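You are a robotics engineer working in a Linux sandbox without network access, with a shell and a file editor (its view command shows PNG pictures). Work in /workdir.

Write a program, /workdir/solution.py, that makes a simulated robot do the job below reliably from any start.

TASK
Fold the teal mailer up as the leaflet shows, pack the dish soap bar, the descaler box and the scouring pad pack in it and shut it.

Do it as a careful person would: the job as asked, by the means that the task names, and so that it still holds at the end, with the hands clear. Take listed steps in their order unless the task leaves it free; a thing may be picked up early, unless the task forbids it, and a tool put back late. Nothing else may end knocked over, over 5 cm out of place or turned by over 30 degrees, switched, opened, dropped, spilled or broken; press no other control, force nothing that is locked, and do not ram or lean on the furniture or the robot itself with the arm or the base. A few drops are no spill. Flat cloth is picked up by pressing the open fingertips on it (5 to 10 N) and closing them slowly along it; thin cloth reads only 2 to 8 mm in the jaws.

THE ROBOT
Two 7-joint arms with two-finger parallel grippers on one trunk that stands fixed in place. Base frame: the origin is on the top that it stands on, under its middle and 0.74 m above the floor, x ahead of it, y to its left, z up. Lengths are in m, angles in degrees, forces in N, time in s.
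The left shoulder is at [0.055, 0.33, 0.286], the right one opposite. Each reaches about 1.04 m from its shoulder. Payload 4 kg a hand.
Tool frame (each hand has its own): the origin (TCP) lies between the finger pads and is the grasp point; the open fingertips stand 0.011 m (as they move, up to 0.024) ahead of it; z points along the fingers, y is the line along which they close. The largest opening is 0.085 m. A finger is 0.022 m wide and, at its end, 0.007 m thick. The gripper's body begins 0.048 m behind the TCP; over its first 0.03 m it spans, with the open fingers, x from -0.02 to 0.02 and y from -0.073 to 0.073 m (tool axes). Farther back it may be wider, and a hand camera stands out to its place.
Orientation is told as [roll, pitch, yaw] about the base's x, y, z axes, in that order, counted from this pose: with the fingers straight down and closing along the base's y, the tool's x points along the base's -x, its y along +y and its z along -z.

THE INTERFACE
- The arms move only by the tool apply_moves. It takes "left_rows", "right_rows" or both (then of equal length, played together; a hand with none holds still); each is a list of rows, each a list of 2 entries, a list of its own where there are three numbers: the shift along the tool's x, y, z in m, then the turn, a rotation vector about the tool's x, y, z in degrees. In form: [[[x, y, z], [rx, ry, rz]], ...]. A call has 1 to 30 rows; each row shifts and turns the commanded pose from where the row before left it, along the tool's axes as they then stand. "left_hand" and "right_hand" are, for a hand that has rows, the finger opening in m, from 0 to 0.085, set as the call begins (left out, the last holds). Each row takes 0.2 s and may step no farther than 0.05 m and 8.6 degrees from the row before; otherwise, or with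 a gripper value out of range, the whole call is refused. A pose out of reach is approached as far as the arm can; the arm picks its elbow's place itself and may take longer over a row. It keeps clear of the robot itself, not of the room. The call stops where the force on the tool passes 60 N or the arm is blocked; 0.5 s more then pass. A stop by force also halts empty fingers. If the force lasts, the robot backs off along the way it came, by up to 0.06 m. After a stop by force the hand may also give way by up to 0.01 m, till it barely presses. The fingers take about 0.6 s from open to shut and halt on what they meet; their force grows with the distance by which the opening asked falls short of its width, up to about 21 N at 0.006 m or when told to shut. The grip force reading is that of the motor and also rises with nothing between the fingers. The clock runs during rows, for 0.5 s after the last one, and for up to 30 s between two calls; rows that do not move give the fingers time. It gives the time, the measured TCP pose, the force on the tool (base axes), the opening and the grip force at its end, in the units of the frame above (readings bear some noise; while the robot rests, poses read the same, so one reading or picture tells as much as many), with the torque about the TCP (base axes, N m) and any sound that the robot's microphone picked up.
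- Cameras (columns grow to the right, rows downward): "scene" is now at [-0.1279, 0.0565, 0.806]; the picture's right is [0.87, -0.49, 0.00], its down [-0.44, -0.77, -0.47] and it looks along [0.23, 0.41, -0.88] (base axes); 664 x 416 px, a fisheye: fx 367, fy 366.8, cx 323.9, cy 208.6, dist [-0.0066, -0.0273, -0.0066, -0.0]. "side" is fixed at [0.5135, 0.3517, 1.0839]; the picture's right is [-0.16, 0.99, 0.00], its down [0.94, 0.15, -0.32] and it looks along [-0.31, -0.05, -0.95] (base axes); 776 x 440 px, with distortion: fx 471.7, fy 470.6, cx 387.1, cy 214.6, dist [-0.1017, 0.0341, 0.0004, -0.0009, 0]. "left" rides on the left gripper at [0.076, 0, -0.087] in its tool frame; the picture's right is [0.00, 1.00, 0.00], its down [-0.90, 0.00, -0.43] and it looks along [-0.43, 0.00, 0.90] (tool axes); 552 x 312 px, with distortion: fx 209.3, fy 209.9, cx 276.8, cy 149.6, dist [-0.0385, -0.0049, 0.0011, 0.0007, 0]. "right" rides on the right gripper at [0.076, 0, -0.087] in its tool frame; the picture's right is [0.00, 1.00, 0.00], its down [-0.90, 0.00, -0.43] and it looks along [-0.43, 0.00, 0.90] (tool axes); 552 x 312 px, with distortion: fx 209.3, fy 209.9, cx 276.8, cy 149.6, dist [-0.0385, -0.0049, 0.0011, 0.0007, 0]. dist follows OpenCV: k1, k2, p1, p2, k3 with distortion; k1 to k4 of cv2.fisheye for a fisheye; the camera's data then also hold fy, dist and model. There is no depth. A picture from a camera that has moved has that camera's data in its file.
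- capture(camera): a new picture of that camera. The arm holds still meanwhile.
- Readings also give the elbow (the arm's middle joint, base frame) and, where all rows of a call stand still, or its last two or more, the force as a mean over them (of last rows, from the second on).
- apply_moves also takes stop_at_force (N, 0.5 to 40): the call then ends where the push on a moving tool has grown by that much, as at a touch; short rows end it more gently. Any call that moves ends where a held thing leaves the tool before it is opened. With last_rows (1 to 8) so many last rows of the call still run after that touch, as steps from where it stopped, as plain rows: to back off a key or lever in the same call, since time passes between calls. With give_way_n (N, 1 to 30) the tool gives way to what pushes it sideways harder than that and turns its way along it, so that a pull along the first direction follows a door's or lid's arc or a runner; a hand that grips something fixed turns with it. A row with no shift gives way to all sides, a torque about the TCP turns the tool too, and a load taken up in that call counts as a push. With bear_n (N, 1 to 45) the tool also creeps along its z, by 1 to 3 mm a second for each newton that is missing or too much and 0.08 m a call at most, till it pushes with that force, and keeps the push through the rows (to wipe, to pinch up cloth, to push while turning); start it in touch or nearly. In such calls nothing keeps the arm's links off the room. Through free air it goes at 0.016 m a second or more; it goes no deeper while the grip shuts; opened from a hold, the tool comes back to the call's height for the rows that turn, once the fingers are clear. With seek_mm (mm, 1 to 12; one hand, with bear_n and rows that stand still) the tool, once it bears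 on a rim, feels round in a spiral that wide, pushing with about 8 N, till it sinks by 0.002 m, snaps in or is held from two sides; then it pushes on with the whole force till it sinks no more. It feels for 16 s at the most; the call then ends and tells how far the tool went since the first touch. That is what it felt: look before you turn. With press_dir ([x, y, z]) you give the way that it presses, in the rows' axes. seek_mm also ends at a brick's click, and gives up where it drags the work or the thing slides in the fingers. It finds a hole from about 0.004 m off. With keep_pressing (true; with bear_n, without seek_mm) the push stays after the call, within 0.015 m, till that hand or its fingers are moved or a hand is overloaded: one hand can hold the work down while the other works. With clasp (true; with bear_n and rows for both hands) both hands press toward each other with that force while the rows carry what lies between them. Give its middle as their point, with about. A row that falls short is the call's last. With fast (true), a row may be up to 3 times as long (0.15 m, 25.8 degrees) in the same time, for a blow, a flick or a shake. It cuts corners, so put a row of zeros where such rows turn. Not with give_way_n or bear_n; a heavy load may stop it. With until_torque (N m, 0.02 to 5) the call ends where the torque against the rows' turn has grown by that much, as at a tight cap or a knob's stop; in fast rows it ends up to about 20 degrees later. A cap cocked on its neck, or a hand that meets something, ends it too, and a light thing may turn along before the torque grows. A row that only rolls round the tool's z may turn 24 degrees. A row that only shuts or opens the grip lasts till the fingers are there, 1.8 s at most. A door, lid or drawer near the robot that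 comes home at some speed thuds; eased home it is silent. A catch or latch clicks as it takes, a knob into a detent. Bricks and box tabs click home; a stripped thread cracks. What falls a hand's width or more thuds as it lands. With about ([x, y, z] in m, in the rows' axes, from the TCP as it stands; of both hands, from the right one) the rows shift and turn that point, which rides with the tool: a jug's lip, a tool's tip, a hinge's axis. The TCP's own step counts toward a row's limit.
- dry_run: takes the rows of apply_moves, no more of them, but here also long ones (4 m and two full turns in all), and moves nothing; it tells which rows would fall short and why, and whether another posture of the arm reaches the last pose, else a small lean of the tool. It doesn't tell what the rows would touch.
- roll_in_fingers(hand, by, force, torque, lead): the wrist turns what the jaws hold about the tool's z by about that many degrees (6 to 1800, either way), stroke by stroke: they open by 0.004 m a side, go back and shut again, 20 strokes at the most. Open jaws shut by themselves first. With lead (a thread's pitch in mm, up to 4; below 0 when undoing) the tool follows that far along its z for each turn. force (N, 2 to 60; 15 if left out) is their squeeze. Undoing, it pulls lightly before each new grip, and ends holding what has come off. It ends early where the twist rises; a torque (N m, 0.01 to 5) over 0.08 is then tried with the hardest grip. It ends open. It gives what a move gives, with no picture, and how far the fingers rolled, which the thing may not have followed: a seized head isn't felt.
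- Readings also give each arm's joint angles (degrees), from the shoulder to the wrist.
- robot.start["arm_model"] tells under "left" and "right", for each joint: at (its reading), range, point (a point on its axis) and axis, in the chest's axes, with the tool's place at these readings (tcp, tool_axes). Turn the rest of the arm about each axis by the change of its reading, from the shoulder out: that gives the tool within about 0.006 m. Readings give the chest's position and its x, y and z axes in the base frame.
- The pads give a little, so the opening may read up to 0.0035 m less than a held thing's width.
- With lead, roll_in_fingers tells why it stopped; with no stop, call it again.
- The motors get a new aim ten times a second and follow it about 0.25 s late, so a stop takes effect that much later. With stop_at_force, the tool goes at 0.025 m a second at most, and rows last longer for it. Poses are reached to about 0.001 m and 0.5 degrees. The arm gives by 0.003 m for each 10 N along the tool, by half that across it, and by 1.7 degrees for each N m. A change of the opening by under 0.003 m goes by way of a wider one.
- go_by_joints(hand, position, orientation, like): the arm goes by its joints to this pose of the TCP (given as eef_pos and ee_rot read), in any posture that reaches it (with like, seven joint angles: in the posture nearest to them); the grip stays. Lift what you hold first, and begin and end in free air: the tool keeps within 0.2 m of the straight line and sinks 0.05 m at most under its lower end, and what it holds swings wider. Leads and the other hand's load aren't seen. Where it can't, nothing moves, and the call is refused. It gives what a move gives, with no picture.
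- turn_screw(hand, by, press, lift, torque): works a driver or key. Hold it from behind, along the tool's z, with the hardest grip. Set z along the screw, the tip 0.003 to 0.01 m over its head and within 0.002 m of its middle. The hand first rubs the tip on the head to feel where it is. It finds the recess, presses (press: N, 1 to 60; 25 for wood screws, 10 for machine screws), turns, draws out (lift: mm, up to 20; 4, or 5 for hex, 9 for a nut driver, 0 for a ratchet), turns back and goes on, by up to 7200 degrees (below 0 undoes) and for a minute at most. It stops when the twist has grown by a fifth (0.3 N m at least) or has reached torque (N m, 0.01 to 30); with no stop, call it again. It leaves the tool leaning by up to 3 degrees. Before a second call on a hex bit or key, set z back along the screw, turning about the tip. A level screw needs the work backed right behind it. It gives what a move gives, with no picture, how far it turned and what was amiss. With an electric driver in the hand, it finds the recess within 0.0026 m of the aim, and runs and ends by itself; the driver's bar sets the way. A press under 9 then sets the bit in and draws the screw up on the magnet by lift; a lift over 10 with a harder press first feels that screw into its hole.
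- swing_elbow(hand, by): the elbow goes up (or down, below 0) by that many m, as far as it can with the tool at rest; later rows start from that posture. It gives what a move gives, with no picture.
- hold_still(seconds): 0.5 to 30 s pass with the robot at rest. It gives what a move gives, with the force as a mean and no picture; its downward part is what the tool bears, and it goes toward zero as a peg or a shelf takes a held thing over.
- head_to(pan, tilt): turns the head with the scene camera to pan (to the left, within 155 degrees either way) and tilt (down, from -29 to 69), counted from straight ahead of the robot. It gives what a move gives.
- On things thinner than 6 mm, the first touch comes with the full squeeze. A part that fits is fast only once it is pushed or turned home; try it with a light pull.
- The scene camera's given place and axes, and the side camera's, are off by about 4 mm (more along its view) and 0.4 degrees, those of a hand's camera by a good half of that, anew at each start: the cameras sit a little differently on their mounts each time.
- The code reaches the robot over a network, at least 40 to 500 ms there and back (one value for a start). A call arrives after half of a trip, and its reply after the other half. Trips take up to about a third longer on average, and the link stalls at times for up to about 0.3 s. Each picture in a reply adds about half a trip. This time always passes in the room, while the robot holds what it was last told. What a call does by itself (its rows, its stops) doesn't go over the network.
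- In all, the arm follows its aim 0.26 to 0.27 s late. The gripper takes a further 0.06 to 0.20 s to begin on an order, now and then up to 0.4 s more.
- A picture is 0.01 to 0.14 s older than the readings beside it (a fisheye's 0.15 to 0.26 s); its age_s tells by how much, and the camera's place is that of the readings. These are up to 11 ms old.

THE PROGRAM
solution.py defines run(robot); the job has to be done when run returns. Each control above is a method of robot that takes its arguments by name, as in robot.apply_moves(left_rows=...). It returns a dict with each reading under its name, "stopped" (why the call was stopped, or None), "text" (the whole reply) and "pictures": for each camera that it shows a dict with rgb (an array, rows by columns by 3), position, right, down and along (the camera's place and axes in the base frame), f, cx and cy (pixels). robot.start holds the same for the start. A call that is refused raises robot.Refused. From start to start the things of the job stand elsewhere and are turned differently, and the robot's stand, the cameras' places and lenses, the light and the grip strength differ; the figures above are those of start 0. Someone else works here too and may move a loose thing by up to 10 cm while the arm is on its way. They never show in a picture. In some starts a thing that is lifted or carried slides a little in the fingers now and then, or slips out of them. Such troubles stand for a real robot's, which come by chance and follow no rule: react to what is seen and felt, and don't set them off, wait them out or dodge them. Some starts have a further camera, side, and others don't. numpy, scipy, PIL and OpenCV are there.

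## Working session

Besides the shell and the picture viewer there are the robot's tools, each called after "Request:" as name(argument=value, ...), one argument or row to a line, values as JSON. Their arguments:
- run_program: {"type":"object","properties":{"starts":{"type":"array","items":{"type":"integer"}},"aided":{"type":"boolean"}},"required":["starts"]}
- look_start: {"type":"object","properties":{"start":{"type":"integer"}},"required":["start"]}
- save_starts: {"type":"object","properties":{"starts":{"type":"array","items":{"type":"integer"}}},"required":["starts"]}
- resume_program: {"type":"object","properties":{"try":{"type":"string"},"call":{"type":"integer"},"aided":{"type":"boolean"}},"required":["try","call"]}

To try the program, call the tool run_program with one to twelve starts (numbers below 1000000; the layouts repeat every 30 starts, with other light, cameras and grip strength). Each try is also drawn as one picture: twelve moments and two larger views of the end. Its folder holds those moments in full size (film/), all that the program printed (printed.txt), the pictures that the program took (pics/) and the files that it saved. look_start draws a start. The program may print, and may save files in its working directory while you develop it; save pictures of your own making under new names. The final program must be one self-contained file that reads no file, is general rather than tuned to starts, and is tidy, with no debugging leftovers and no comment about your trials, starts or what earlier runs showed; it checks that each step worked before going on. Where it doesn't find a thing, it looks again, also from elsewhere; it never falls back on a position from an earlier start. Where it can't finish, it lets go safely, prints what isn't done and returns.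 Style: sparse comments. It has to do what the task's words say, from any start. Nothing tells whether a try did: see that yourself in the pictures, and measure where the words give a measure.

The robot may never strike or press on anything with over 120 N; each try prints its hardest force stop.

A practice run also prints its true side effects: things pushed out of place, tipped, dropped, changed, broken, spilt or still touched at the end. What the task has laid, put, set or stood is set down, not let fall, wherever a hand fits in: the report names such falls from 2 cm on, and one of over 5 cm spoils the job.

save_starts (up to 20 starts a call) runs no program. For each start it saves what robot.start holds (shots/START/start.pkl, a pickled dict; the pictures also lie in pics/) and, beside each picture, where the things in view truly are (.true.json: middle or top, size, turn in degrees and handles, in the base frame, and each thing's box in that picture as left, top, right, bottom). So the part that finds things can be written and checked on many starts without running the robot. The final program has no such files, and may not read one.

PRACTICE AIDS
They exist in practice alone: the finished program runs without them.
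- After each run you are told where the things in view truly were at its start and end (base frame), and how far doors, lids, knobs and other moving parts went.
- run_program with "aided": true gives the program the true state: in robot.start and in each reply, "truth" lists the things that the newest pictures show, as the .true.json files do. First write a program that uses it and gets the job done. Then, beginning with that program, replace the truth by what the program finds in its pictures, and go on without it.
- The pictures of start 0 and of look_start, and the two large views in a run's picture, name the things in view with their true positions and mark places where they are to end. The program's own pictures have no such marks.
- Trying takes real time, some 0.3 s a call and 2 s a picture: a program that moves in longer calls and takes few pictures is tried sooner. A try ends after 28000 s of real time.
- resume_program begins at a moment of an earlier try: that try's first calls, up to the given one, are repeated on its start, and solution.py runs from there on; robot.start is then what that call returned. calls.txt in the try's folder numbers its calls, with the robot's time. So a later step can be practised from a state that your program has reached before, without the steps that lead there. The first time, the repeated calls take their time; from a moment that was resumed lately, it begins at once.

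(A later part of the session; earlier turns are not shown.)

```bash
cd /workdir; tail -c +29001 src/c_steps.py; cat dev/aid.py
```

```text
import builtins, time, pickle
np.set_printoptions(suppress=True,legacy='1.25')
def print(*a):
    with open('log.txt','a') as f: builtins.print(*a,file=f)
NAMES={'front wall':'front','back wall':'back','lid':'lid','tuck flap':'tuck'}
for s_,w_ in((1,'right'),(-1,'left')):
    for a_,b_ in(('front ear',)*2,('back ear',)*2,('lid wing','wing'),('outer wall','side'),('wall top','top'),('inner wall','inner')): NAMES[w_+' '+a_]=(b_,s_)
short=lambda n:n[:2] if isinstance(n,str) else ''.join(w[0] for w in n[0].split())+'+-'[n[1]<0]
class Spy:
    def __init__(s,r):
        s._r=r;s.start=r.start;s.Refused=r.Refused;s.T={};s.fresh=set();s.note(r.start);s.n=0;pickle.dump({a:b for a,b in r.start.items() if a!='pictures'},open('start.pkl','wb'))
    def note(s,o):
        t=o.get('truth') or [];t=t['things'] if isinstance(t,dict) else t
        s.fresh={x['name'] for x in t};s.T.update({x['name']:x for x in t})
    def __getattr__(s,k):
        def f(**kw):
            try:o=getattr(s._r,k)(**kw)
            except s.Refused as e:
                print('   REFUSED',k,str(e)[:100],np.round(kw.get('like',[])));raise
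            s.note(o);s.n+=1
            if k!='capture':pickle.dump({a:b for a,b in o.items() if a not in('pictures','truth')},open('readings.pkl','ab'))
            for l in o['text'].split('\n'):
                if k!='capture' and not l.startswith(('left_','right_','time_s','chest','head','stops so far','hardest press','left joints','right joints')) and 'as at a touch' not in l and not('stop_at_force' in kw and l.startswith('stopped')):print('   >>',l[:150])
            return o
        return f
    def mailer(s):
        m=s.T['teal mailer'];return Mailer([*m['centre'][:2],m['yaw']],{n:s.T['teal mailer '+k]['now'] for k,n in NAMES.items() if 'teal mailer '+k in s.T})
def show(A,tag,*cams):
    r=A.robot;fresh=set(r.fresh)
    for c in cams: r.capture(camera=c);fresh|=r.fresh
    if 'teal mailer' not in r.T: return print(tag,A.reading['time_s'])
    pickle.dump(r.T,open('truth.pkl','ab'));m=r.mailer();t=r.T['teal mailer'];f=lambda h:','.join(f'{x:.1f}' for x in m.axes.T@A.force(h))
    now={short(n):round(m.folds[n]) for k,n in NAMES.items() if 'teal mailer '+k in r.T}
    ch=' '.join(f'{k}={v}' for k,v in now.items() if abs(v-show.old.get(k,0))>1)
    show.old.update({k:v for k,v in now.items() if abs(v-show.old.get(k,0))>1})
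    print(tag,f"#{r.n} t{A.reading['time_s']:.0f} L{f('left')} R{f('right')} M{m.place[0]*1e3:.0f},{m.place[1]*1e3:.0f},{m.place[2]:.0f}"+(f" tilt{t['tilt']}" if t['tilt'] else ''),ch)
    return m
show.old={}
def joints(A,h): print(h,np.round(A.joints(h)),np.round(posture(h,A.pose(h)[None])[0]))
def room(h,path): print('room',h,np.round(arm_shape(h,np.array(path))[1],3))
def guard(f):
    def run(robot):
        try:f(Aided(Spy(robot)))
        except Exception as e:
            import traceback;print('DONE') if isinstance(e,SystemError) else print(repr(e),[(x.name,x.lineno) for x in traceback.extract_tb(e.__traceback__)][1:])
    return run
def truth_things(r):return {k.replace('union ',''):Thing([*t['centre'][:2],t.get('yaw',0)],t['size']) for k,t in r.T.items() if k in GOODS or k=='union nut'}
def off(m,t):return np.r_[(m.place-t.place)[:2]@t.frame[:2,:2]*1e3,wrap(m.place[2]-t.place[2])]
def record(s,tag,views,**more):
    if s.fake:return
    V=[dict(camera=v.camera,picture=dict(v.picture,rgb=cv2.imencode('.png',v.picture['rgb'])[1]),reading=v.reading) for v in views]
    pickle.dump(dict(tag=tag,n=s.robot.n,doing=s.doing,views=V,truth=s.robot.T,**more,**s.state()),open('looks.pkl','ab'))
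class Aided(Job):
    skip=until=None
    def __init__(s,r):
        Job.__init__(s,r);s.fake=type(r._r).__name__=='Fake'
    def state(s):
        return dict(mailer=(s.mailer.place,s.mailer.folds,s.mailer.expected),mounts=s.mounts,table=s.table.place,things={k:t.place for k,t in s.things.items()},packed=list(s.packed),holder=s.holder,hold=s.hold,worker=s.worker,wanted=s.wanted,asked=dict(s.arms.asked))
    def restore(s,d):
        s.mailer=Mailer(*d['mailer']);s.table=Thing(d['table'],TABLE);s.walls=apply(s.table.frame,WALLS);s.things={k:Thing(p,SIZES[k]) for k,p in d['things'].items()};s.arms.asked=d['asked']
        for k in('mounts','packed','holder','hold','worker','wanted'):setattr(s,k,d[k])
    def note(s,tag,*cams):
        fake(s.arms,s.mailer);return show(s.arms,tag,*cams[:bool(s.robot.T)])
    def view(s,c):
        if s.fake:return View(c,s.robot._r.picture(c),np.eye(4),hiding_spheres(s.arms,c))
        v=Job.view(s,c);v.reading={a:b for a,b in s.arms.reading.items() if a not in('pictures','truth','text')};return v
    def see(s,outcomes=(),views=None,carried=()):
        if s.fake:return
        views=views or s.views_of(s.mailer.cloud(above=-1));record(s,'see',views,outcomes=outcomes)
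        Job.see(s,outcomes,views,carried);m=s.mailer;tag='  see '+''.join(v.camera[0] for v in views)+' %.2f'%mismatch(m,s.mailer_masks(views,carried))
        if outcomes:tag=tag[1:]+' {'+' '.join('%s=%.0f'%(short(k),m.folds[k]) for k in outcomes[0])+'}'
        if 'teal mailer' in s.robot.T:show(s.arms,tag+' e%.0f,%.0f,%.0f'%tuple(off(m,s.robot.mailer())))
        else:print(tag,'#%d t%.0f M%.0f,%.0f,%.0f'%(s.robot.n,s.arms.reading['time_s'],*m.place*[1e3,1e3,1]))
    def find(s,name,views):
        if s.fake:
            if name not in s.things:s.packed.append(name)
            return name in s.things
        last=s.things.get(name)
        if len(views)==2 and name==s.wanted:record(s,'thing',views,name=name)
        ok=Job.find(s,name,views);t=truth_things(s.robot).get(name)
        if not ok:print('lost',name)
        elif not last or norm(off(s.things[name],last)[:2])>15:print('found',name[:3],*np.round(s.things[name].place*[1e3,1e3,1]).astype(int),'e%.0f'%norm(off(s.things[name],t)[:2]) if t else '')
        return ok
    def see_held(s,hand,name,hold):
        if s.fake:return hold,None
        h,g=Job.see_held(s,hand,name,hold);print('held %.1f'%(1e3*(h-hold)[0,3]),np.round(1e3*apply(np.linalg.inv(g.frame),[s.robot.T[name]['centre']])[0],1) if name in s.robot.T else '');return h,g
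    def mailer_masks(s,views,carried=()):
        if len(views)==10:record(s,'calib',views)
        return Job.mailer_masks(s,views,carried)
    def calibrate(s):
        Job.calibrate(s)
        if s.fake:s.mounts=dict.fromkeys(CAMERAS,np.eye(4))
    def find_table(s):
        n=truth_things(s.robot).get('nut')
        if n:n=n.place[:2];d=unit([1,-1 if min(abs(n[0]-x) for x in(.31,.36,.41))>.002 else 0]);t=Thing([*(n-d*.275-np.array([-d[1],d[0]])*.235),heading(d)],TABLE)
        if s.fake:s.table=t;s.walls=apply(t.frame,WALLS);s.mailer=s.robot.mailer();s.things=truth_things(s.robot);return
        Job.find_table(s);print('table',np.round(off(s.table,t),1) if n is not None else s.table.place)
    def do(s,what,*a):
        if s.skip and not what.startswith(s.skip):return
        s.skip=None
        if s.until and what.startswith(s.until):raise SystemError('DONE')
        print('==',what);Job.do(s,what,*a)
    def awkwardness(s,k):
        c=0 if s.skip else Job.awkwardness(s,k);print(round(c));return c
    def drag(s,place):
        p=s.mailer.place;Job.drag(s,place)
        if s.fake:s.mailer=s.mailer.moved(p+(place-p)*min(.95,.075/norm(place-p)))
        print('drag',np.round(place,3),np.round(s.mailer.place,3))
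    def move_aside(s,name):
        Job.move_aside(s,name);print('aside',name[:2],*np.round(s.things[name].place*[100,100,1]).astype(int))
    def rake(s,name):
        Job.rake(s,name);t=s.things[name]
        if s.fake:
            tip=apply(s.arms.aim[s.worker],[[0,0,TIP]])[0];w=(tip-t.place)*[1,1,0];L=lying(t.place)[:3,:3];w=w+unit(w)*(np.abs(unit(w)@L)@t.size/2+.007);s.things[name]=Thing(t.place+w,t.size)
        print('rake',s.worker[0])
    def set_up(s,*a,**k):
        t=time.time();r=Job.set_up(s,*a,**k);h,way,hold=r;T=s.mailer.frame
        print('set_up',h[0],*np.round(s.mailer.place*[1e3,1e3,1]).astype(int),way,min(round(s.arm_along(h,T@p[i])[1].min(),3) for p,i in zip(a[0],way)),None if hold is None else (np.round(hold[:3,3]*1e3),np.round(-hold[:2,2],2),round(heading(hold[:,0]))),round(time.time()-t,1),'s');return r
    def carry(s,h,hold,places):
        print('carry',h,len(places),np.round(places[-1],3));Job.carry(s,h,hold,places)
def fake(A,m):
    if type(A.robot._r).__name__=='Fake':
        A.robot._r.r['truth']=[dict(name='teal mailer',centre=[*m.place[:2],0],yaw=m.place[2],tilt=0)]+[dict(name='teal mailer '+k,now=m.folds[n]) for k,n in NAMES.items()]
def seed(A,folds):
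    for k,n in NAMES.items():
        if n in folds: A.robot.T.setdefault('teal mailer '+k,dict(name='teal mailer '+k,now=folds[n]))
```

Request:
run_program(
  starts=[92,96,97,100,102,104],
  aided=true,
)

```text
start 92: the program ran to its end; ended at 761 s after 481 calls; force stops 0; side effects: none; picture: runs/071_start92/film.png
truly, at the start (base frame, m): teal mailer middle [0.234, -0.207, 0.002], turned 118.0 degrees; dish soap bar middle [0.278, 0.349, 0.009], turned 7.0 degrees; teal mailer inside top [0.231, -0.209, 0.003], turned 118.0 degrees; descaler box middle [0.056, 0.159, 0.008], turned -137.0 degrees; scouring pad pack middle [0.305, 0.174, 0.008], turned -138.0 degrees; teal mailer front wall middle [0.312, -0.165, 0.002], turned to -0.0 degrees (shut 90.0, open 0.0); teal mailer left front ear middle [0.365, -0.265, 0.002], turned to -0.0 degrees (shut 90.0, open 0.0); union nut middle [0.36, 0.07, 0.013], turned 92.0 degrees; teal mailer right front ear middle [0.257, -0.066, 0.002], turned to -0.0 degrees (shut 90.0, open 0.0); teal mailer left outer wall middle [0.296, -0.322, 0.002], turned to -0.0 degrees (shut 90.0, open 0.0); teal mailer left wall top middle [0.315, -0.357, 0.002], turned to 0.0 degrees (shut 90.0, open 0.0); teal mailer left inner wall middle [0.334, -0.391, 0.002], turned to 0.0 degrees (shut 90.0, open 0.0); teal mailer right outer wall middle [0.172, -0.093, 0.002], turned to -0.0 degrees (shut 90.0, open 0.0); teal mailer right wall top middle [0.153, -0.058, 0.002], turned to 0.0 degrees (shut 90.0, open 0.0); teal mailer back wall middle [0.156, -0.25, 0.002], turned to -0.0 degrees (shut 90.0, open 0.0); teal mailer left back ear middle [0.211, -0.349, 0.002], turned to 0.0 degrees (shut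 90.0, open 0.0)
truly, at the end (base frame, m): teal mailer middle [0.347, -0.179, 0.052], turned -27.0 degrees; dish soap bar middle [0.278, 0.349, 0.009], turned 7.0 degrees; teal mailer inside top [0.348, -0.177, 0.049], turned -27.0 degrees; descaler box middle [0.056, 0.159, 0.008], turned -137.0 degrees; scouring pad pack middle [0.305, 0.174, 0.008], turned -138.0 degrees; teal mailer front wall middle [0.355, -0.164, 0.117], turned to 83.1 degrees (shut 90.0, open 0.0); teal mailer left front ear middle [0.253, -0.116, 0.121], turned to -10.9 degrees (shut 90.0, open 0.0); teal mailer right front ear middle [0.44, -0.197, 0.095], turned to 86.3 degrees (shut 90.0, open 0.0); teal mailer right inner wall middle [0.488, -0.158, 0.077], turned to 53.4 degrees (shut 90.0, open 0.0); teal mailer right wall top middle [0.499, -0.194, 0.068], turned to 34.3 degrees (shut 90.0, open 0.0); teal mailer right outer wall middle [0.464, -0.209, 0.06], turned to 48.4 degrees (shut 90.0, open 0.0); teal mailer left outer wall middle [0.23, -0.122, 0.053], turned to -1.6 degrees (shut 90.0, open 0.0); teal mailer lid middle [0.409, -0.055, 0.005], turned to 1.9 degrees (shut 90.0, open 0.0); teal mailer right back ear middle [0.452, -0.176, 0.025], turned to 81.2 degrees (shut 90.0, open 0.0); teal mailer back wall middle [0.37, -0.133, 0.003], turned to 73.6 degrees (shut 90.0, open 0.0); teal mailer left lid wing middle [0.311, -0.007, 0.005], turned to -1.5 degrees (shut 90.0, open 0.0)
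truly, parts that move: teal mailer front wall turns from 90 (shut) to 0 (open) degrees: -0 at the start, -0 to 147.8 on the way, 83.1 at the end; teal mailer left front ear turns from 90 (shut) to 0 (open) degrees: -0 at the start, -29.2 to -0 on the way, -10.9 at the end; teal mailer right front ear turns from 90 (shut) to 0 (open) degrees: -0 at the start, -29.2 to 156.2 on the way, 86.3 at the end; teal mailer left outer wall turns from 90 (shut) to 0 (open) degrees: -0 at the start, -10 to 6.8 on the way, -1.6 at the end; teal mailer left wall top turns from 90 (shut) to 0 (open) degrees: 0 at the start, -0.1 to 7.7 on the way, -0.1 at the end; teal mailer left inner wall turns from 90 (shut) to 0 (open) degrees: 0 at the start, 0 to 0 on the way, -0 at the end; teal mailer right outer wall turns from 90 (shut) to 0 (open) degrees: -0 at the start, -0.1 to 89.2 on the way, 48.4 at the end; teal mailer right wall top turns from 90 (shut) to 0 (open) degrees: 0 at the start, 0 to 66.7 on the way, 34.3 at the end

start 96: the program ran to its end; ended at 1483 s after 789 calls; force stops 0; side effects: none; picture: runs/071_start96/film.png
truly, at the start (base frame, m): teal mailer middle [0.231, -0.287, 0.002], turned 65.0 degrees; dish soap bar middle [0.242, 0.322, 0.009], turned 176.0 degrees; teal mailer inside top [0.227, -0.285, 0.003], turned 65.0 degrees; descaler box middle [0.306, 0.224, 0.008], turned -40.0 degrees; scouring pad pack middle [0.081, 0.133, 0.008], turned -56.0 degrees; teal mailer right front ear middle [0.358, -0.22, 0.002], turned to -0.0 degrees (shut 90.0, open 0.0); union nut middle [0.31, 0.12, 0.013], turned 92.0 degrees; teal mailer front wall middle [0.312, -0.324, 0.002], turned to -0.0 degrees (shut 90.0, open 0.0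); teal mailer right wall top middle [0.302, -0.133, 0.002], turned to 0.0 degrees (shut 90.0, open 0.0); teal mailer right outer wall middle [0.285, -0.169, 0.002], turned to -0.0 degrees (shut 90.0, open 0.0); teal mailer right inner wall middle [0.318, -0.097, 0.002], turned to 0.0 degrees (shut 90.0, open 0.0); teal mailer left front ear middle [0.263, -0.426, 0.002], turned to -0.0 degrees (shut 90.0, open 0.0); teal mailer right back ear middle [0.199, -0.148, 0.002], turned to 0.0 degrees (shut 90.0, open 0.0)
truly, at the end (base frame, m): teal mailer middle [0.306, -0.29, 0.002], turned 28.0 degrees; dish soap bar middle [0.301, -0.287, 0.012], turned 118.0 degrees; teal mailer inside top [0.304, -0.286, 0.003], turned 28.0 degrees; descaler box middle [0.304, -0.288, 0.028], turned 118.0 degrees; scouring pad pack middle [0.304, -0.288, 0.044], turned -62.0 degrees; teal mailer right wall top middle [0.385, -0.248, 0.074], turned to 91.1 degrees (shut 90.0, open 0.0); teal mailer lid middle [0.305, -0.29, 0.073], turned to 90.6 degrees (shut 90.0, open 0.0); teal mailer right lid wing middle [0.375, -0.251, 0.046], turned to 94.8 degrees (shut 90.0, open 0.0); teal mailer right back ear middle [0.372, -0.223, 0.036], turned to 89.5 degrees (shut 90.0, open 0.0); teal mailer back wall middle [0.281, -0.244, 0.038], turned to 91.0 degrees (shut 90.0, open 0.0); teal mailer right inner wall middle [0.382, -0.25, 0.039], turned to 88.4 degrees (shut 90.0, open 0.0); teal mailer right outer wall middle [0.388, -0.246, 0.038], turned to 89.6 degrees (shut 90.0, open 0.0); teal mailer left wall top middle [0.226, -0.332, 0.075], turned to 81.0 degrees (shut 90.0, open 0.0); teal mailer right front ear middle [0.399, -0.274, 0.037], turned to 89.5 degrees (shut 90.0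, open 0.0); teal mailer tuck flap middle [0.329, -0.334, 0.038], turned to 89.0 degrees (shut 90.0, open 0.0); teal mailer front wall middle [0.33, -0.337, 0.038], turned to 89.3 degrees (shut 90.0, open 0.0)
truly, parts that move: teal mailer right front ear turns from 90 (shut) to 0 (open) degrees: -0 at the start, -31.9 to 153.8 on the way, 89.5 at the end; teal mailer front wall turns from 90 (shut) to 0 (open) degrees: -0 at the start, -0 to 148.4 on the way, 89.3 at the end; teal mailer right wall top turns from 90 (shut) to 0 (open) degrees: 0 at the start, 0 to 92.7 on the way, 91.1 at the end; teal mailer right outer wall turns from 90 (shut) to 0 (open) degrees: -0 at the start, -0 to 90.5 on the way, 89.6 at the end; teal mailer right inner wall turns from 90 (shut) to 0 (open) degrees: 0 at the start, 0 to 117.8 on the way, 88.4 at the end; teal mailer left front ear turns from 90 (shut) to 0 (open) degrees: -0 at the start, -31.9 to 157.4 on the way, 89.5 at the end; teal mailer right back ear turns from 90 (shut) to 0 (open) degrees: 0 at the start, -20.7 to 151.4 on the way, 89.5 at the end; teal mailer back wall turns from 90 (shut) to 0 (open) degrees: -0 at the start, -0 to 145.7 on the way, 91 at the end

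start 97: the program ran to its end; ended at 638 s after 436 calls; force stops 0; side effects: none; picture: runs/071_start97/film.png
truly, at the start (base frame, m): teal mailer middle [0.272, -0.311, 0.002], turned 67.0 degrees; dish soap bar middle [0.28, 0.279, 0.009], turned 154.0 degrees; teal mailer inside top [0.268, -0.309, 0.003], turned 67.0 degrees; descaler box middle [0.348, 0.166, 0.008], turned -38.0 degrees; scouring pad pack middle [0.224, -0.058, 0.008], turned 175.0 degrees; union nut middle [0.36, 0.07, 0.013], turned 92.0 degrees; teal mailer front wall middle [0.353, -0.345, 0.002], turned to -0.0 degrees (shut 90.0, open 0.0); teal mailer left front ear middle [0.308, -0.449, 0.002], turned to -0.0 degrees (shut 90.0, open 0.0); teal mailer right inner wall middle [0.353, -0.118, 0.002], turned to 0.0 degrees (shut 90.0, open 0.0); teal mailer right front ear middle [0.396, -0.241, 0.002], turned to -0.0 degrees (shut 90.0, open 0.0); teal mailer right wall top middle [0.338, -0.154, 0.002], turned to 0.0 degrees (shut 90.0, open 0.0); teal mailer left outer wall middle [0.221, -0.431, 0.002], turned to -0.0 degrees (shut 90.0, open 0.0); teal mailer left wall top middle [0.206, -0.467, 0.002], turned to 0.0 degrees (shut 90.0, open 0.0); teal mailer right outer wall middle [0.322, -0.191, 0.002], turned to -0.0 degrees (shut 90.0, open 0.0); teal mailer right back ear middle [0.235, -0.173, 0.002], turned to 0.0 degrees (shut 90.0, open 0.0); teal mailer left inner wall middle [0.19, -0.503, 0.002], turned to 0.0 degrees (shut 90.0, open 0.0)
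truly, at the end (base frame, m): teal mailer middle [0.31, -0.418, 0.002], turned -56.0 degrees; dish soap bar middle [0.28, 0.279, 0.009], turned 154.0 degrees; teal mailer inside top [0.314, -0.416, 0.003], turned -56.0 degrees; descaler box middle [0.348, 0.166, 0.008], turned -38.0 degrees; scouring pad pack middle [0.224, -0.058, 0.008], turned 175.0 degrees; teal mailer left lid wing middle [0.308, -0.288, 0.123], turned to 0.1 degrees (shut 90.0, open 0.0); teal mailer tuck flap middle [0.383, -0.368, 0.206], turned to -6.8 degrees (shut 90.0, open 0.0); teal mailer left back ear middle [0.297, -0.29, 0.036], turned to -6.4 degrees (shut 90.0, open 0.0); teal mailer lid middle [0.37, -0.378, 0.124], turned to 0.8 degrees (shut 90.0, open 0.0); teal mailer left wall top middle [0.215, -0.278, 0.002], turned to 0.6 degrees (shut 90.0, open 0.0); teal mailer left inner wall middle [0.193, -0.245, 0.002], turned to 0.0 degrees (shut 90.0, open 0.0); teal mailer left outer wall middle [0.237, -0.311, 0.002], turned to 0.0 degrees (shut 90.0, open 0.0); teal mailer back wall middle [0.359, -0.385, 0.038], turned to 80.5 degrees (shut 90.0, open 0.0); teal mailer left front ear middle [0.196, -0.36, 0.036], turned to -12.7 degrees (shut 90.0, open 0.0); teal mailer right lid wing middle [0.431, -0.468, 0.123], turned to 0.2 degrees (shut 90.0, open 0.0); teal mailer front wall middle [0.263, -0.45, 0.037], turned to 82.6 degrees (shut 90.0, open 0.0)
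truly, parts that move: teal mailer front wall turns from 90 (shut) to 0 (open) degrees: -0 at the start, -0 to 148.8 on the way, 82.6 at the end; teal mailer left front ear turns from 90 (shut) to 0 (open) degrees: -0 at the start, -33.4 to 0.2 on the way, -12.7 at the end; teal mailer right inner wall turns from 90 (shut) to 0 (open) degrees: 0 at the start, 0 to 0 on the way, -0 at the end; teal mailer right front ear turns from 90 (shut) to 0 (open) degrees: -0 at the start, -33.4 to -0 on the way, -12.7 at the end; teal mailer right wall top turns from 90 (shut) to 0 (open) degrees: 0 at the start, 0 to 0 on the way, -0 at the end; teal mailer left outer wall turns from 90 (shut) to 0 (open) degrees: -0 at the start, -4.3 to 0.2 on the way, 0 at the end; teal mailer left wall top turns from 90 (shut) to 0 (open) degrees: 0 at the start, 0 to 5.3 on the way, 0.6 at the end; teal mailer right outer wall turns from 90 (shut) to 0 (open) degrees: -0 at the start, -0 to 0.9 on the way, 0.3 at the end

start 100: the program ran to its end; ended at 1375 s after 846 calls; force stops 0; side effects: none; picture: runs/071_start100/film.png
truly, at the start (base frame, m): teal mailer middle [0.127, -0.152, 0.002], turned 17.0 degrees; dish soap bar middle [0.431, 0.122, 0.009], turned -132.0 degrees; teal mailer inside top [0.126, -0.148, 0.003], turned 17.0 degrees; descaler box middle [0.402, 0.425, 0.008], turned 73.0 degrees; scouring pad pack middle [0.354, 0.184, 0.008], turned -151.0 degrees; teal mailer right front ear middle [0.261, -0.202, 0.002], turned to -0.0 degrees (shut 90.0, open 0.0); teal mailer right inner wall middle [0.327, -0.091, 0.002], turned to 0.0 degrees (shut 90.0, open 0.0); teal mailer right wall top middle [0.289, -0.102, 0.002], turned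 to 0.0 degrees (shut 90.0, open 0.0); teal mailer right outer wall middle [0.251, -0.114, 0.002], turned to -0.0 degrees (shut 90.0, open 0.0); union nut middle [0.445, 0.007, 0.013], turned 47.0 degrees; teal mailer front wall middle [0.153, -0.237, 0.002], turned to -0.0 degrees (shut 90.0, open 0.0)
truly, at the end (base frame, m): teal mailer middle [0.29, -0.08, 0.002], turned -166.0 degrees; dish soap bar middle [0.29, -0.084, 0.012], turned -77.0 degrees; teal mailer inside top [0.291, -0.084, 0.003], turned -166.0 degrees; descaler box middle [0.29, -0.083, 0.028], turned -76.0 degrees; scouring pad pack middle [0.29, -0.085, 0.044], turned -76.0 degrees; teal mailer lid middle [0.29, -0.08, 0.072], turned to 91.3 degrees (shut 90.0, open 0.0); teal mailer right wall top middle [0.202, -0.101, 0.075], turned to 81.1 degrees (shut 90.0, open 0.0); teal mailer back wall middle [0.302, -0.13, 0.038], turned to 91.0 degrees (shut 90.0, open 0.0); teal mailer left wall top middle [0.378, -0.059, 0.075], turned to 84.7 degrees (shut 90.0, open 0.0); union nut middle [0.445, 0.007, 0.013], turned 47.0 degrees; teal mailer right lid wing middle [0.213, -0.101, 0.046], turned to 94.1 degrees (shut 90.0, open 0.0); teal mailer right back ear middle [0.209, -0.129, 0.036], turned to 89.5 degrees (shut 90.0, open 0.0); teal mailer right inner wall middle [0.206, -0.1, 0.04], turned to 98.3 degrees (shut 90.0, open 0.0); teal mailer left lid wing middle [0.368, -0.063, 0.046], turned to 95.3 degrees (shut 90.0, open 0.0); teal mailer right outer wall middle [0.199, -0.102, 0.038], turned to 89.7 degrees (shut 90.0, open 0.0); teal mailer left back ear middle [0.384, -0.086, 0.036], turned to 89.5 degrees (shut 90.0, open 0.0)
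truly, parts that move: teal mailer right front ear turns from 90 (shut) to 0 (open) degrees: -0 at the start, -27.9 to 154.5 on the way, 89.5 at the end; teal mailer right inner wall turns from 90 (shut) to 0 (open) degrees: 0 at the start, 0 to 107.5 on the way, 98.3 at the end; teal mailer right wall top turns from 90 (shut) to 0 (open) degrees: 0 at the start, 0 to 98 on the way, 81.1 at the end; teal mailer right outer wall turns from 90 (shut) to 0 (open) degrees: -0 at the start, -1 to 90 on the way, 89.7 at the end; teal mailer front wall turns from 90 (shut) to 0 (open) degrees: -0 at the start, -0 to 147.5 on the way, 89.3 at the end; teal mailer right lid wing turns from 90 (shut) to 0 (open) degrees: 0 at the start, -0.9 to 168.2 on the way, 94.1 at the end; teal mailer right back ear turns from 90 (shut) to 0 (open) degrees: 0 at the start, -6.2 to 160.6 on the way, 89.5 at the end; teal mailer back wall turns from 90 (shut) to 0 (open) degrees: -0 at the start, -0 to 145.8 on the way, 91 at the end

start 102: the program ran to its end; ended at 673 s after 444 calls; force stops 0; side effects: none; picture: runs/071_start102/film.png
truly, at the start (base frame, m): teal mailer middle [0.242, -0.378, 0.002], turned 89.0 degrees; dish soap bar middle [0.295, 0.245, 0.009], turned 89.0 degrees; teal mailer inside top [0.238, -0.378, 0.003], turned 89.0 degrees; descaler box middle [0.193, 0.245, 0.008], turned 43.0 degrees; scouring pad pack middle [0.268, 0.035, 0.008], turned 113.0 degrees; union nut middle [0.36, 0.07, 0.013], turned 92.0 degrees; teal mailer front wall middle [0.331, -0.379, 0.002], turned to -0.0 degrees (shut 90.0, open 0.0); teal mailer right inner wall middle [0.246, -0.169, 0.002], turned to 0.0 degrees (shut 90.0, open 0.0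); teal mailer left front ear middle [0.328, -0.492, 0.002], turned to -0.0 degrees (shut 90.0, open 0.0); teal mailer right front ear middle [0.332, -0.266, 0.002], turned to -0.0 degrees (shut 90.0, open 0.0); teal mailer right wall top middle [0.245, -0.208, 0.002], turned to 0.0 degrees (shut 90.0, open 0.0); teal mailer right outer wall middle [0.245, -0.248, 0.002], turned to -0.0 degrees (shut 90.0, open 0.0); teal mailer left outer wall middle [0.24, -0.508, 0.002], turned to -0.0 degrees (shut 90.0, open 0.0); teal mailer left wall top middle [0.24, -0.547, 0.002], turned to 0.0 degrees (shut 90.0, open 0.0); teal mailer left inner wall middle [0.239, -0.587, 0.002], turned to 0.0 degrees (shut 90.0, open 0.0); teal mailer back wall middle [0.153, -0.376, 0.002], turned to -0.0 degrees (shut 90.0, open 0.0)
truly, at the end (base frame, m): teal mailer middle [0.315, -0.455, 0.002], turned -59.0 degrees; dish soap bar middle [0.295, 0.245, 0.009], turned 89.0 degrees; teal mailer inside top [0.318, -0.453, 0.003], turned -59.0 degrees; descaler box middle [0.193, 0.245, 0.008], turned 43.0 degrees; scouring pad pack middle [0.268, 0.035, 0.008], turned 113.0 degrees; teal mailer left lid wing middle [0.321, -0.325, 0.123], turned to 0.2 degrees (shut 90.0, open 0.0); teal mailer tuck flap middle [0.391, -0.411, 0.206], turned to -7.3 degrees (shut 90.0, open 0.0); teal mailer left back ear middle [0.309, -0.327, 0.036], turned to -6.0 degrees (shut 90.0, open 0.0); teal mailer lid middle [0.377, -0.419, 0.124], turned to 0.8 degrees (shut 90.0, open 0.0); teal mailer left wall top middle [0.228, -0.309, 0.002], turned to 0.4 degrees (shut 90.0, open 0.0); teal mailer right front ear middle [0.319, -0.584, 0.036], turned to -11.8 degrees (shut 90.0, open 0.0); teal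 mailer left inner wall middle [0.209, -0.275, 0.002], turned to -0.0 degrees (shut 90.0, open 0.0); teal mailer left outer wall middle [0.249, -0.343, 0.002], turned to -0.0 degrees (shut 90.0, open 0.0); teal mailer back wall middle [0.365, -0.426, 0.038], turned to 80.8 degrees (shut 90.0, open 0.0); teal mailer right lid wing middle [0.432, -0.513, 0.123], turned to 0.1 degrees (shut 90.0, open 0.0); teal mailer left front ear middle [0.205, -0.389, 0.036], turned to -11.8 degrees (shut 90.0, open 0.0)
truly, parts that move: teal mailer front wall turns from 90 (shut) to 0 (open) degrees: -0 at the start, -0 to 148.3 on the way, 83 at the end; teal mailer right inner wall turns from 90 (shut) to 0 (open) degrees: 0 at the start, 0 to 0.5 on the way, 0.5 at the end; teal mailer left front ear turns from 90 (shut) to 0 (open) degrees: -0 at the start, -31.4 to -0 on the way, -11.8 at the end; teal mailer right front ear turns from 90 (shut) to 0 (open) degrees: -0 at the start, -31.4 to -0 on the way, -11.8 at the end; teal mailer right wall top turns from 90 (shut) to 0 (open) degrees: 0 at the start, 0 to 0.6 on the way, 0.6 at the end; teal mailer right outer wall turns from 90 (shut) to 0 (open) degrees: -0 at the start, -0 to 0.3 on the way, 0 at the end; teal mailer left outer wall turns from 90 (shut) to 0 (open) degrees: -0 at the start, -4 to 0.2 on the way, -0 at the end; teal mailer left wall top turns from 90 (shut) to 0 (open) degrees: 0 at the start, 0 to 4.9 on the way, 0.4 at the end

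start 104: the program ran to its end; ended at 2005 s after 1049 calls; force stops 0; side effects: none; picture: runs/071_start104/film.png
truly, at the start (base frame, m): teal mailer middle [0.15, -0.133, 0.002], turned 79.0 degrees; dish soap bar middle [0.499, 0.376, 0.009], turned -47.0 degrees; teal mailer inside top [0.146, -0.132, 0.003], turned 79.0 degrees; descaler box middle [0.459, 0.18, 0.008], turned -152.0 degrees; scouring pad pack middle [0.223, 0.382, 0.008], turned -124.0 degrees; union nut middle [0.445, 0.078, 0.013], turned 47.0 degrees; teal mailer right front ear middle [0.258, -0.039, 0.002], turned to -0.0 degrees (shut 90.0, open 0.0); teal mailer front wall middle [0.237, -0.15, 0.002], turned to -0.0 degrees (shut 90.0, open 0.0); teal mailer right outer wall middle [0.175, -0.005, 0.002], turned to -0.0 degrees (shut 90.0, open 0.0); teal mailer right wall top middle [0.183, 0.034, 0.002], turned to 0.0 degrees (shut 90.0, open 0.0); teal mailer right inner wall middle [0.19, 0.072, 0.002], turned to 0.0 degrees (shut 90.0, open 0.0); teal mailer left front ear middle [0.214, -0.261, 0.002], turned to -0.0 degrees (shut 90.0, open 0.0); teal mailer right back ear middle [0.086, -0.005, 0.002], turned to 0.0 degrees (shut 90.0, open 0.0); teal mailer left outer wall middle [0.125, -0.26, 0.002], turned to -0.0 degrees (shut 90.0, open 0.0)
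truly, at the end (base frame, m): teal mailer middle [0.242, -0.052, 0.002], turned -106.0 degrees; dish soap bar middle [0.249, -0.054, 0.012], turned 162.0 degrees; teal mailer inside top [0.246, -0.053, 0.003], turned -106.0 degrees; descaler box middle [0.246, -0.051, 0.028], turned 164.0 degrees; scouring pad pack middle [0.246, -0.056, 0.044], turned -16.0 degrees; teal mailer right wall top middle [0.217, -0.139, 0.075], turned to 78.1 degrees (shut 90.0, open 0.0); teal mailer lid middle [0.243, -0.052, 0.072], turned to 91.4 degrees (shut 90.0, open 0.0); teal mailer back wall middle [0.292, -0.067, 0.038], turned to 91.0 degrees (shut 90.0, open 0.0); teal mailer right back ear middle [0.245, -0.147, 0.036], turned to 89.5 degrees (shut 90.0, open 0.0); teal mailer left wall top middle [0.267, 0.034, 0.075], turned to 80.6 degrees (shut 90.0, open 0.0); union nut middle [0.445, 0.078, 0.013], turned 47.0 degrees; teal mailer right inner wall middle [0.218, -0.135, 0.04], turned to 101.2 degrees (shut 90.0, open 0.0); teal mailer right outer wall middle [0.216, -0.142, 0.038], turned to 89.7 degrees (shut 90.0, open 0.0); teal mailer left lid wing middle [0.267, 0.024, 0.046], turned to 94.6 degrees (shut 90.0, open 0.0); teal mailer right front ear middle [0.189, -0.131, 0.037], turned to 89.5 degrees (shut 90.0, open 0.0); teal mailer left back ear middle [0.295, 0.026, 0.036], turned to 89.5 degrees (shut 90.0, open 0.0)
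truly, parts that move: teal mailer right front ear turns from 90 (shut) to 0 (open) degrees: -0 at the start, -30.6 to 157.9 on the way, 89.5 at the end; teal mailer front wall turns from 90 (shut) to 0 (open) degrees: -0 at the start, -0 to 148.1 on the way, 89.3 at the end; teal mailer right outer wall turns from 90 (shut) to 0 (open) degrees: -0 at the start, -0.1 to 90.4 on the way, 89.7 at the end; teal mailer right wall top turns from 90 (shut) to 0 (open) degrees: 0 at the start, 0 to 80.1 on the way, 78.1 at the end; teal mailer right inner wall turns from 90 (shut) to 0 (open) degrees: 0 at the start, 0 to 122.5 on the way, 101.2 at the end; teal mailer left front ear turns from 90 (shut) to 0 (open) degrees: -0 at the start, -30.6 to 152.3 on the way, 89.5 at the end; teal mailer right back ear turns from 90 (shut) to 0 (open) degrees: 0 at the start, -6.7 to 149.8 on the way, 89.5 at the end; teal mailer left outer wall turns from 90 (shut) to 0 (open) degrees: -0 at the start, -4.6 to 89.8 on the way, 89.7 at the end
```

```bash
cd /workdir; for s in 92 97 102; do echo "##### $s"; tail -n 22 runs/071_start$s/log.txt | cut -c1-190; done
```

```text
##### 92
carry left 7 [  0.3    -0.045 487.375]
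  see slr 0.20 e-17,148,171 #392 t619 L-0.2,0.0,0.0 R-0.1,-0.2,-0.2 M347,-179,-27 tilt73 
folding the ears in: the fingers did not get hold of the card
 see slr 0.29 {be-=-21 fe-=121} e-19,139,177 #404 t634 L-0.2,-0.1,0.2 R-0.0,-0.1,-0.2 M347,-179,-27 tilt73 
carry left 7 [  0.284  -0.046 498.751]
  see slr 0.20 e-17,147,171 #411 t647 L0.2,0.1,-0.2 R-0.1,-0.1,-0.0 M347,-179,-27 tilt73 
folding the ears in: the fingers did not get hold of the card
 see slr 0.29 {be-=-19 fe-=127} e-18,140,177 #423 t663 L-0.2,-0.1,0.3 R0.2,-0.2,-0.1 M347,-179,-27 tilt73 
carry left 7 [  0.31   -0.046 488.343]
  see slr 0.20 e-18,146,171 #430 t676 L0.2,0.1,0.2 R0.1,0.2,-0.1 M347,-179,-27 tilt73 
folding the ears in: the fingers did not get hold of the card
 see slr 0.29 {be-=-16 fe-=139} e-20,140,177 #442 t692 L-0.2,0.0,0.1 R-0.1,0.1,0.2 M347,-179,-27 tilt73 
carry left 7 [  0.313  -0.046 489.111]
  see slr 0.20 e-17,148,171 #449 t707 L0.0,-0.2,-0.1 R-0.2,0.2,0.0 M347,-179,-27 tilt73 
folding the ears in: the fingers did not get hold of the card
 see slr 0.29 {be-=-17 fe-=139} e-19,141,176 #461 t723 L-0.1,0.0,-0.2 R-0.0,0.1,0.1 M347,-179,-27 tilt73 
carry left 8 [  0.299  -0.044 489.276]
  see slr 0.19 e-18,148,171 #468 t738 L0.2,0.1,-0.2 R-0.2,0.1,0.1 M347,-179,-27 tilt73 
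folding the ears in: the fingers did not get hold of the card
 see slr 0.29 {be-=-17 fe-=139} e-20,139,177 #480 t754 L0.1,0.2,0.0 R-0.0,-0.0,-0.0 M347,-179,-27 tilt73 
folding the ears in: it failed again and again
NOT DONE
##### 97
carry left 5 [  0.309  -0.418 260.541]
  see slr 0.04 e-1,1,0 #322 t487 L0.1,-0.1,0.0 R-0.3,0.0,-0.3 M310,-418,-56 
   >> left hand out of reach, approached as far as the arm can: row 2 (row 2: the arm would meet the other arm; short by 0.01 m and 0.0 degrees)
folding the ears in: the left arm fell short of its aim
 see slr 0.03 {be+=-3 fe+=-8} e-0,-0,0 #339 t509 L-0.1,0.1,-0.1 R0.1,0.2,0.2 M310,-418,-56 
carry left 5 [  0.31   -0.418 261.886]
  see slr 0.03 e-1,1,0 #354 t529 L-0.2,0.1,0.0 R-0.2,-0.2,0.2 M310,-418,-56 
   >> left hand out of reach, approached as far as the arm can: row 1 (row 1: the arm would meet the other arm; short by 0.004 m and 0.0 degrees)
folding the ears in: the left arm fell short of its aim
 see slr 0.03 {be+=-3 fe+=-10} e-0,-0,0 #371 t551 L0.0,-0.3,0.2 R0.1,-0.2,-0.3 M310,-418,-56 
carry left 6 [  0.289  -0.418 263.038]
  see slr 0.04 e-1,0,0 #386 t571 L-0.2,0.1,0.0 R0.1,-0.0,-0.2 M310,-418,-56 
   >> left hand out of reach, approached as far as the arm can: row 2 (row 2: the arm would meet the other arm; short by 0.01 m and 0.0 degrees)
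folding the ears in: the left arm fell short of its aim
 see slr 0.03 {be+=-4 fe+=-7} e-0,-0,0 #403 t593 L-0.2,-0.2,-0.1 R-0.1,-0.2,0.1 M310,-418,-56 
carry left 6 [  0.309  -0.418 254.149]
  see slr 0.04 e-1,0,0 #418 t613 L0.1,-0.0,-0.2 R-0.1,-0.2,0.1 M310,-418,-56 
   >> left hand out of reach, approached as far as the arm can: row 2 (row 2: the arm would meet the other arm; short by 0.009 m and 0.0 degrees)
folding the ears in: the left arm fell short of its aim
 see slr 0.03 {be+=-3 fe+=-10} e-0,-0,0 #435 t636 L0.1,0.1,-0.2 R-0.1,-0.1,-0.1 M310,-418,-56 
folding the ears in: it failed again and again
NOT DONE
##### 102
carry left 6 [  0.315  -0.431 256.93 ]
  see slr 0.03 e-1,2,-0 #333 t527 L0.1,0.3,0.4 R-0.3,0.1,0.1 M315,-455,-59 
   >> left hand out of reach, approached as far as the arm can: row 2 (row 2: the arm would meet the other arm; short by 0.011 m and 0.0 degrees)
folding the ears in: the left arm fell short of its aim
 see slr 0.03 {be+=-2 fe+=-3} e-1,1,-0 #350 t548 L-0.0,-0.0,-0.2 R0.3,0.1,0.0 M315,-455,-59 
carry left 6 [  0.316  -0.453 247.656]
  see slr 0.03 e-1,2,-1 #364 t568 L-0.3,-0.1,-0.1 R0.0,0.2,-0.0 M315,-455,-59 
   >> left hand out of reach, approached as far as the arm can: row 2 (row 2: the arm would meet the other arm; short by 0.007 m and 0.0 degrees)
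folding the ears in: the left arm fell short of its aim
 see slr 0.03 {be+=-2 fe+=-1} e-1,1,-0 #381 t589 L0.0,0.0,-0.1 R0.1,0.0,-0.1 M315,-455,-59 
carry left 6 [  0.315  -0.453 249.135]
  see slr 0.03 e-1,2,-0 #395 t609 L-0.3,-0.1,0.2 R0.2,-0.1,0.2 M315,-455,-59 
   >> left hand out of reach, approached as far as the arm can: row 2 (row 2: the arm would meet the other arm; short by 0.009 m and 0.0 degrees)
folding the ears in: the left arm fell short of its aim
 see slr 0.03 {be+=-2 fe+=-5} e-1,1,-0 #412 t630 L0.1,0.2,0.4 R-0.2,0.0,-0.1 M315,-455,-59 
carry left 6 [  0.315  -0.453 250.551]
  see slr 0.03 e-1,2,-1 #426 t650 L0.2,-0.0,0.0 R0.1,-0.3,0.2 M315,-455,-59 
   >> left hand out of reach, approached as far as the arm can: row 2 (row 2: the arm would meet the other arm; short by 0.011 m and 0.0 degrees)
folding the ears in: the left arm fell short of its aim
 see slr 0.03 {be+=-2 fe+=-1} e-1,2,-0 #443 t671 L0.3,0.1,-0.0 R0.2,0.2,0.2 M315,-455,-59 
folding the ears in: it failed again and again
NOT DONE
```

```bash
cd /workdir; echo "#### 92"; grep -n "tilt" runs/071_start92/log.txt | head -3 | cut -c1-150;  n=$(grep -n "== rolling" runs/071_start92/log.txt | head -1 | cut -d: -f1); sed -n "$n,+45p" runs/071_start92/log.txt | cut -c1-190; echo "#### 97";  n=$(grep -n "== folding" runs/071_start97/log.txt | head -1 | cut -d: -f1); sed -n "$((n-3)),+22p" runs/071_start97/log.txt | cut -c1-190;echo "#### 102";  n=$(grep -n "== folding" runs/071_start102/log.txt | head -1 | cut -d: -f1); sed -n "$((n-3)),+22p" runs/071_start102/log.txt | cut -c1-190
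```

```text
#### 92
30:pulled #176 t290 L-1.7,-5.4,29.9 R-6.3,7.1,-2.0 M310,-212,-122 tilt3 ba=10 li=5 tu=-32 be-=-4 s-=-10 t-=8
49:tilted #283 t468 L1.1,-0.1,0.9 R0.2,0.8,0.1 M305,-87,-27 tilt7 s-=7
59: see slr 0.23 {s+=108 t+=80 i+=100} e-31,115,179 #332 t539 L-0.0,0.0,0.0 R0.1,0.1,0.3 M347,-179,-27 tilt73 s+=48 be-=-2 w-=-2 s-=-2
== rolling a side
carry left 6 [  0.31   -0.24  309.555]
carry left 9 [  0.31   -0.09  333.555]
  see slr 0.02 e0,1,1 #266 t440 L-0.2,0.1,0.2 R0.0,0.0,0.1 M311,-240,-51 fr=83 ba=73
set_up r 310 -90 334 [0] 0.031 (array([-56., -52.,  59.]), array([-0.47, -0.  ]), 180) 43.4 s
  see slr 0.03 e1,-3,1 #279 t462 L0.1,-0.3,0.1 R0.1,0.1,0.3 M307,-88,-26 fr=90
tilted #283 t468 L1.1,-0.1,0.9 R0.2,0.8,0.1 M305,-87,-27 tilt7 s-=7
lifted #287 t474 L-0.7,0.2,2.1 R1.1,0.9,0.9 M306,-88,-26 s+=38 t+=9 i+=8 s-=0
stood #290 t478 L-0.5,-0.4,1.9 R0.5,0.2,-0.1 M306,-88,-26 fe+=89 be+=89 s+=88 t+=4 i+=3
rolled #293 t486 L4.6,-2.1,1.2 R-11.4,4.7,22.0 M308,-89,-27 t+=64 i+=100
 see slr 0.04 {s+=51 t+=28 i+=60} e1,-2,0 #301 t493 L0.5,-0.0,1.9 R-0.1,-0.0,0.1 M306,-88,-26 fe+=86 be+=81 s+=50 t+=35 i+=54
== locking a side
carry left 7 [  0.331  -0.19  682.111]
set_up r 331 -190 322 [0] 0.053 (array([-133.,   52.,   30.]), array([-0.64, -0.  ]), 180) 15.2 s
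  see slr 0.02 e-1,-1,0 #314 t512 L0.0,0.2,-0.0 R-0.1,-0.1,-0.1 M326,-187,-38 fr=83
locking a side: the fingers did not get hold of the card
 see slr 0.23 {s+=108 t+=80 i+=100} e-31,115,179 #332 t539 L-0.0,0.0,0.0 R0.1,0.1,0.3 M347,-179,-27 tilt73 s+=48 be-=-2 w-=-2 s-=-2
carry left 9 [  0.348  -0.111 453.973]
  see slr 0.22 e-38,109,-167 #341 t552 L-0.0,-0.1,0.0 R0.2,0.0,-0.1 M347,-179,-27 tilt73 
locking a side: the mailer is not where it was
 see slr 0.27 {s+=113 t+=80 i+=100} e-43,116,-176 #350 t561 L-0.2,0.1,0.4 R-0.2,0.3,-0.1 M347,-179,-27 tilt73 
== folding the ears in
carry left 5 [  0.311  -0.056 493.425]
  see slr 0.20 e-22,147,173 #357 t571 L-0.4,0.1,0.5 R0.0,-0.0,0.2 M347,-179,-27 tilt73 
folding the ears in: the mailer is not where it was
 see slr 0.29 {be-=-14 fe-=55} e-26,139,178 #366 t580 L0.0,0.1,-0.1 R-0.1,0.1,0.1 M347,-179,-27 tilt73 
carry left 7 [  0.291  -0.043 487.725]
  see slr 0.19 e-17,149,170 #373 t592 L-0.0,0.1,0.1 R-0.1,-0.2,0.2 M347,-179,-27 tilt73 
folding the ears in: the fingers did not get hold of the card
 see slr 0.29 {be-=-13 fe-=98} e-21,140,177 #385 t607 L-0.3,-0.1,0.0 R-0.5,-0.2,0.3 M347,-179,-27 tilt73 
carry left 7 [  0.3    -0.045 487.375]
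  see slr 0.20 e-17,148,171 #392 t619 L-0.2,0.0,0.0 R-0.1,-0.2,-0.2 M347,-179,-27 tilt73 
folding the ears in: the fingers did not get hold of the card
 see slr 0.29 {be-=-21 fe-=121} e-19,139,177 #404 t634 L-0.2,-0.1,0.2 R-0.0,-0.1,-0.2 M347,-179,-27 tilt73 
carry left 7 [  0.284  -0.046 498.751]
  see slr 0.20 e-17,147,171 #411 t647 L0.2,0.1,-0.2 R-0.1,-0.1,-0.0 M347,-179,-27 tilt73 
folding the ears in: the fingers did not get hold of the card
 see slr 0.29 {be-=-19 fe-=127} e-18,140,177 #423 t663 L-0.2,-0.1,0.3 R0.2,-0.2,-0.1 M347,-179,-27 tilt73 
carry left 7 [  0.31   -0.046 488.343]
  see slr 0.20 e-18,146,171 #430 t676 L0.2,0.1,0.2 R0.1,0.2,-0.1 M347,-179,-27 tilt73 
folding the ears in: the fingers did not get hold of the card
 see slr 0.29 {be-=-16 fe-=139} e-20,140,177 #442 t692 L-0.2,0.0,0.1 R-0.1,0.1,0.2 M347,-179,-27 tilt73 
carry left 7 [  0.313  -0.046 489.111]
  see slr 0.20 e-17,148,171 #449 t707 L0.0,-0.2,-0.1 R-0.2,0.2,0.0 M347,-179,-27 tilt73 
folding the ears in: the fingers did not get hold of the card
 see slr 0.29 {be-=-17 fe-=139} e-19,141,176 #461 t723 L-0.1,0.0,-0.2 R-0.0,0.1,0.1 M347,-179,-27 tilt73 
#### 97
 see sr 0.05 {ba=82 li=0 tu=-4} e2,-2,-0 #209 t338 L-1.5,1.2,28.5 R-0.1,-0.1,-0.1 M313,-423,-55 ba=82 be+=-6 be-=-6
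78
97
== folding the ears in
carry left 5 [  0.313  -0.426 256.632]
  see slr 0.04 e-1,1,0 #226 t364 L0.1,-0.1,0.0 R0.2,0.3,-0.1 M310,-418,-56 ba=80
   >> left hand out of reach, approached as far as the arm can: row 2 (row 2: the arm would meet the other arm; short by 0.011 m and 0.0 degrees)
folding the ears in: the left arm fell short of its aim
 see slr 0.03 {be+=-3 fe+=-9} e-0,-0,0 #243 t386 L0.2,-0.2,0.0 R0.2,-0.2,-0.1 M310,-418,-56 
carry left 5 [  0.309  -0.418 257.778]
  see slr 0.03 e-1,0,0 #258 t404 L-0.0,0.1,-0.2 R0.3,-0.1,-0.0 M310,-418,-56 
   >> left hand out of reach, approached as far as the arm can: row 2 (row 2: the arm would meet the other arm; short by 0.011 m and 0.0 degrees)
folding the ears in: the left arm fell short of its aim
 see slr 0.03 {be+=-3 fe+=-7} e-0,-0,0 #275 t427 L-0.0,-0.2,0.0 R0.0,0.2,-0.1 M310,-418,-56 
carry left 5 [  0.309  -0.418 259.182]
  see slr 0.03 e-1,1,0 #290 t446 L0.1,0.0,0.2 R-0.2,-0.3,-0.0 M310,-418,-56 
   >> left hand out of reach, approached as far as the arm can: row 1 (row 1: the arm would meet the other arm; short by 0.004 m and 0.0 degrees)
folding the ears in: the left arm fell short of its aim
 see slr 0.03 {be+=-1 fe+=-11} e-1,-1,0 #307 t468 L-0.1,-0.1,-0.3 R0.2,-0.3,0.2 M310,-418,-56 
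carry left 5 [  0.309  -0.418 260.541]
  see slr 0.04 e-1,1,0 #322 t487 L0.1,-0.1,0.0 R-0.3,0.0,-0.3 M310,-418,-56 
   >> left hand out of reach, approached as far as the arm can: row 2 (row 2: the arm would meet the other arm; short by 0.01 m and 0.0 degrees)
folding the ears in: the left arm fell short of its aim
#### 102
 see sr 0.04 {ba=80 li=6 tu=-10} e0,2,-0 #220 t380 L-3.3,1.0,28.6 R0.1,0.1,-0.1 M316,-460,-59 ba=82 be+=-6 be-=-6
86
89
== folding the ears in
carry left 6 [  0.318  -0.434 252.606]
  see slr 0.03 e-1,2,-0 #239 t407 L-0.0,-0.2,-0.0 R0.2,0.1,0.0 M315,-455,-59 t-=0
   >> left hand out of reach, approached as far as the arm can: row 2 (row 2: the arm would meet the other arm; short by 0.008 m and 0.0 degrees)
folding the ears in: the left arm fell short of its aim
 see slr 0.03 {be+=-1 fe+=-2} e-1,1,-0 #256 t429 L0.1,0.1,0.1 R0.2,-0.1,-0.2 M315,-455,-59 
carry left 6 [  0.316  -0.453 242.545]
  see slr 0.03 e-1,2,-1 #270 t447 L-0.1,-0.0,0.4 R-0.0,0.1,0.0 M315,-455,-59 
   >> left hand out of reach, approached as far as the arm can: row 2 (row 2: the arm would meet the other arm; short by 0.007 m and 0.0 degrees)
folding the ears in: the left arm fell short of its aim
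 see slr 0.03 {be+=-3 fe+=-1} e-1,1,-0 #287 t468 L0.3,0.0,-0.3 R-0.2,0.0,0.2 M315,-455,-59 
carry left 6 [  0.315  -0.453 244.294]
  see slr 0.03 e-1,2,-0 #301 t487 L-0.1,0.0,0.2 R-0.2,-0.2,-0.2 M315,-455,-59 
   >> left hand out of reach, approached as far as the arm can: row 2 (row 2: the arm would meet the other arm; short by 0.011 m and 0.0 degrees)
folding the ears in: the left arm fell short of its aim
 see slr 0.03 {be+=-3 fe+=2} e-1,1,-0 #318 t509 L0.0,-0.1,0.1 R0.1,0.2,-0.2 M315,-455,-59 
carry left 6 [  0.315  -0.431 256.93 ]
  see slr 0.03 e-1,2,-0 #333 t527 L0.1,0.3,0.4 R-0.3,0.1,0.1 M315,-455,-59 
   >> left hand out of reach, approached as far as the arm can: row 2 (row 2: the arm would meet the other arm; short by 0.011 m and 0.0 degrees)
folding the ears in: the left arm fell short of its aim
```

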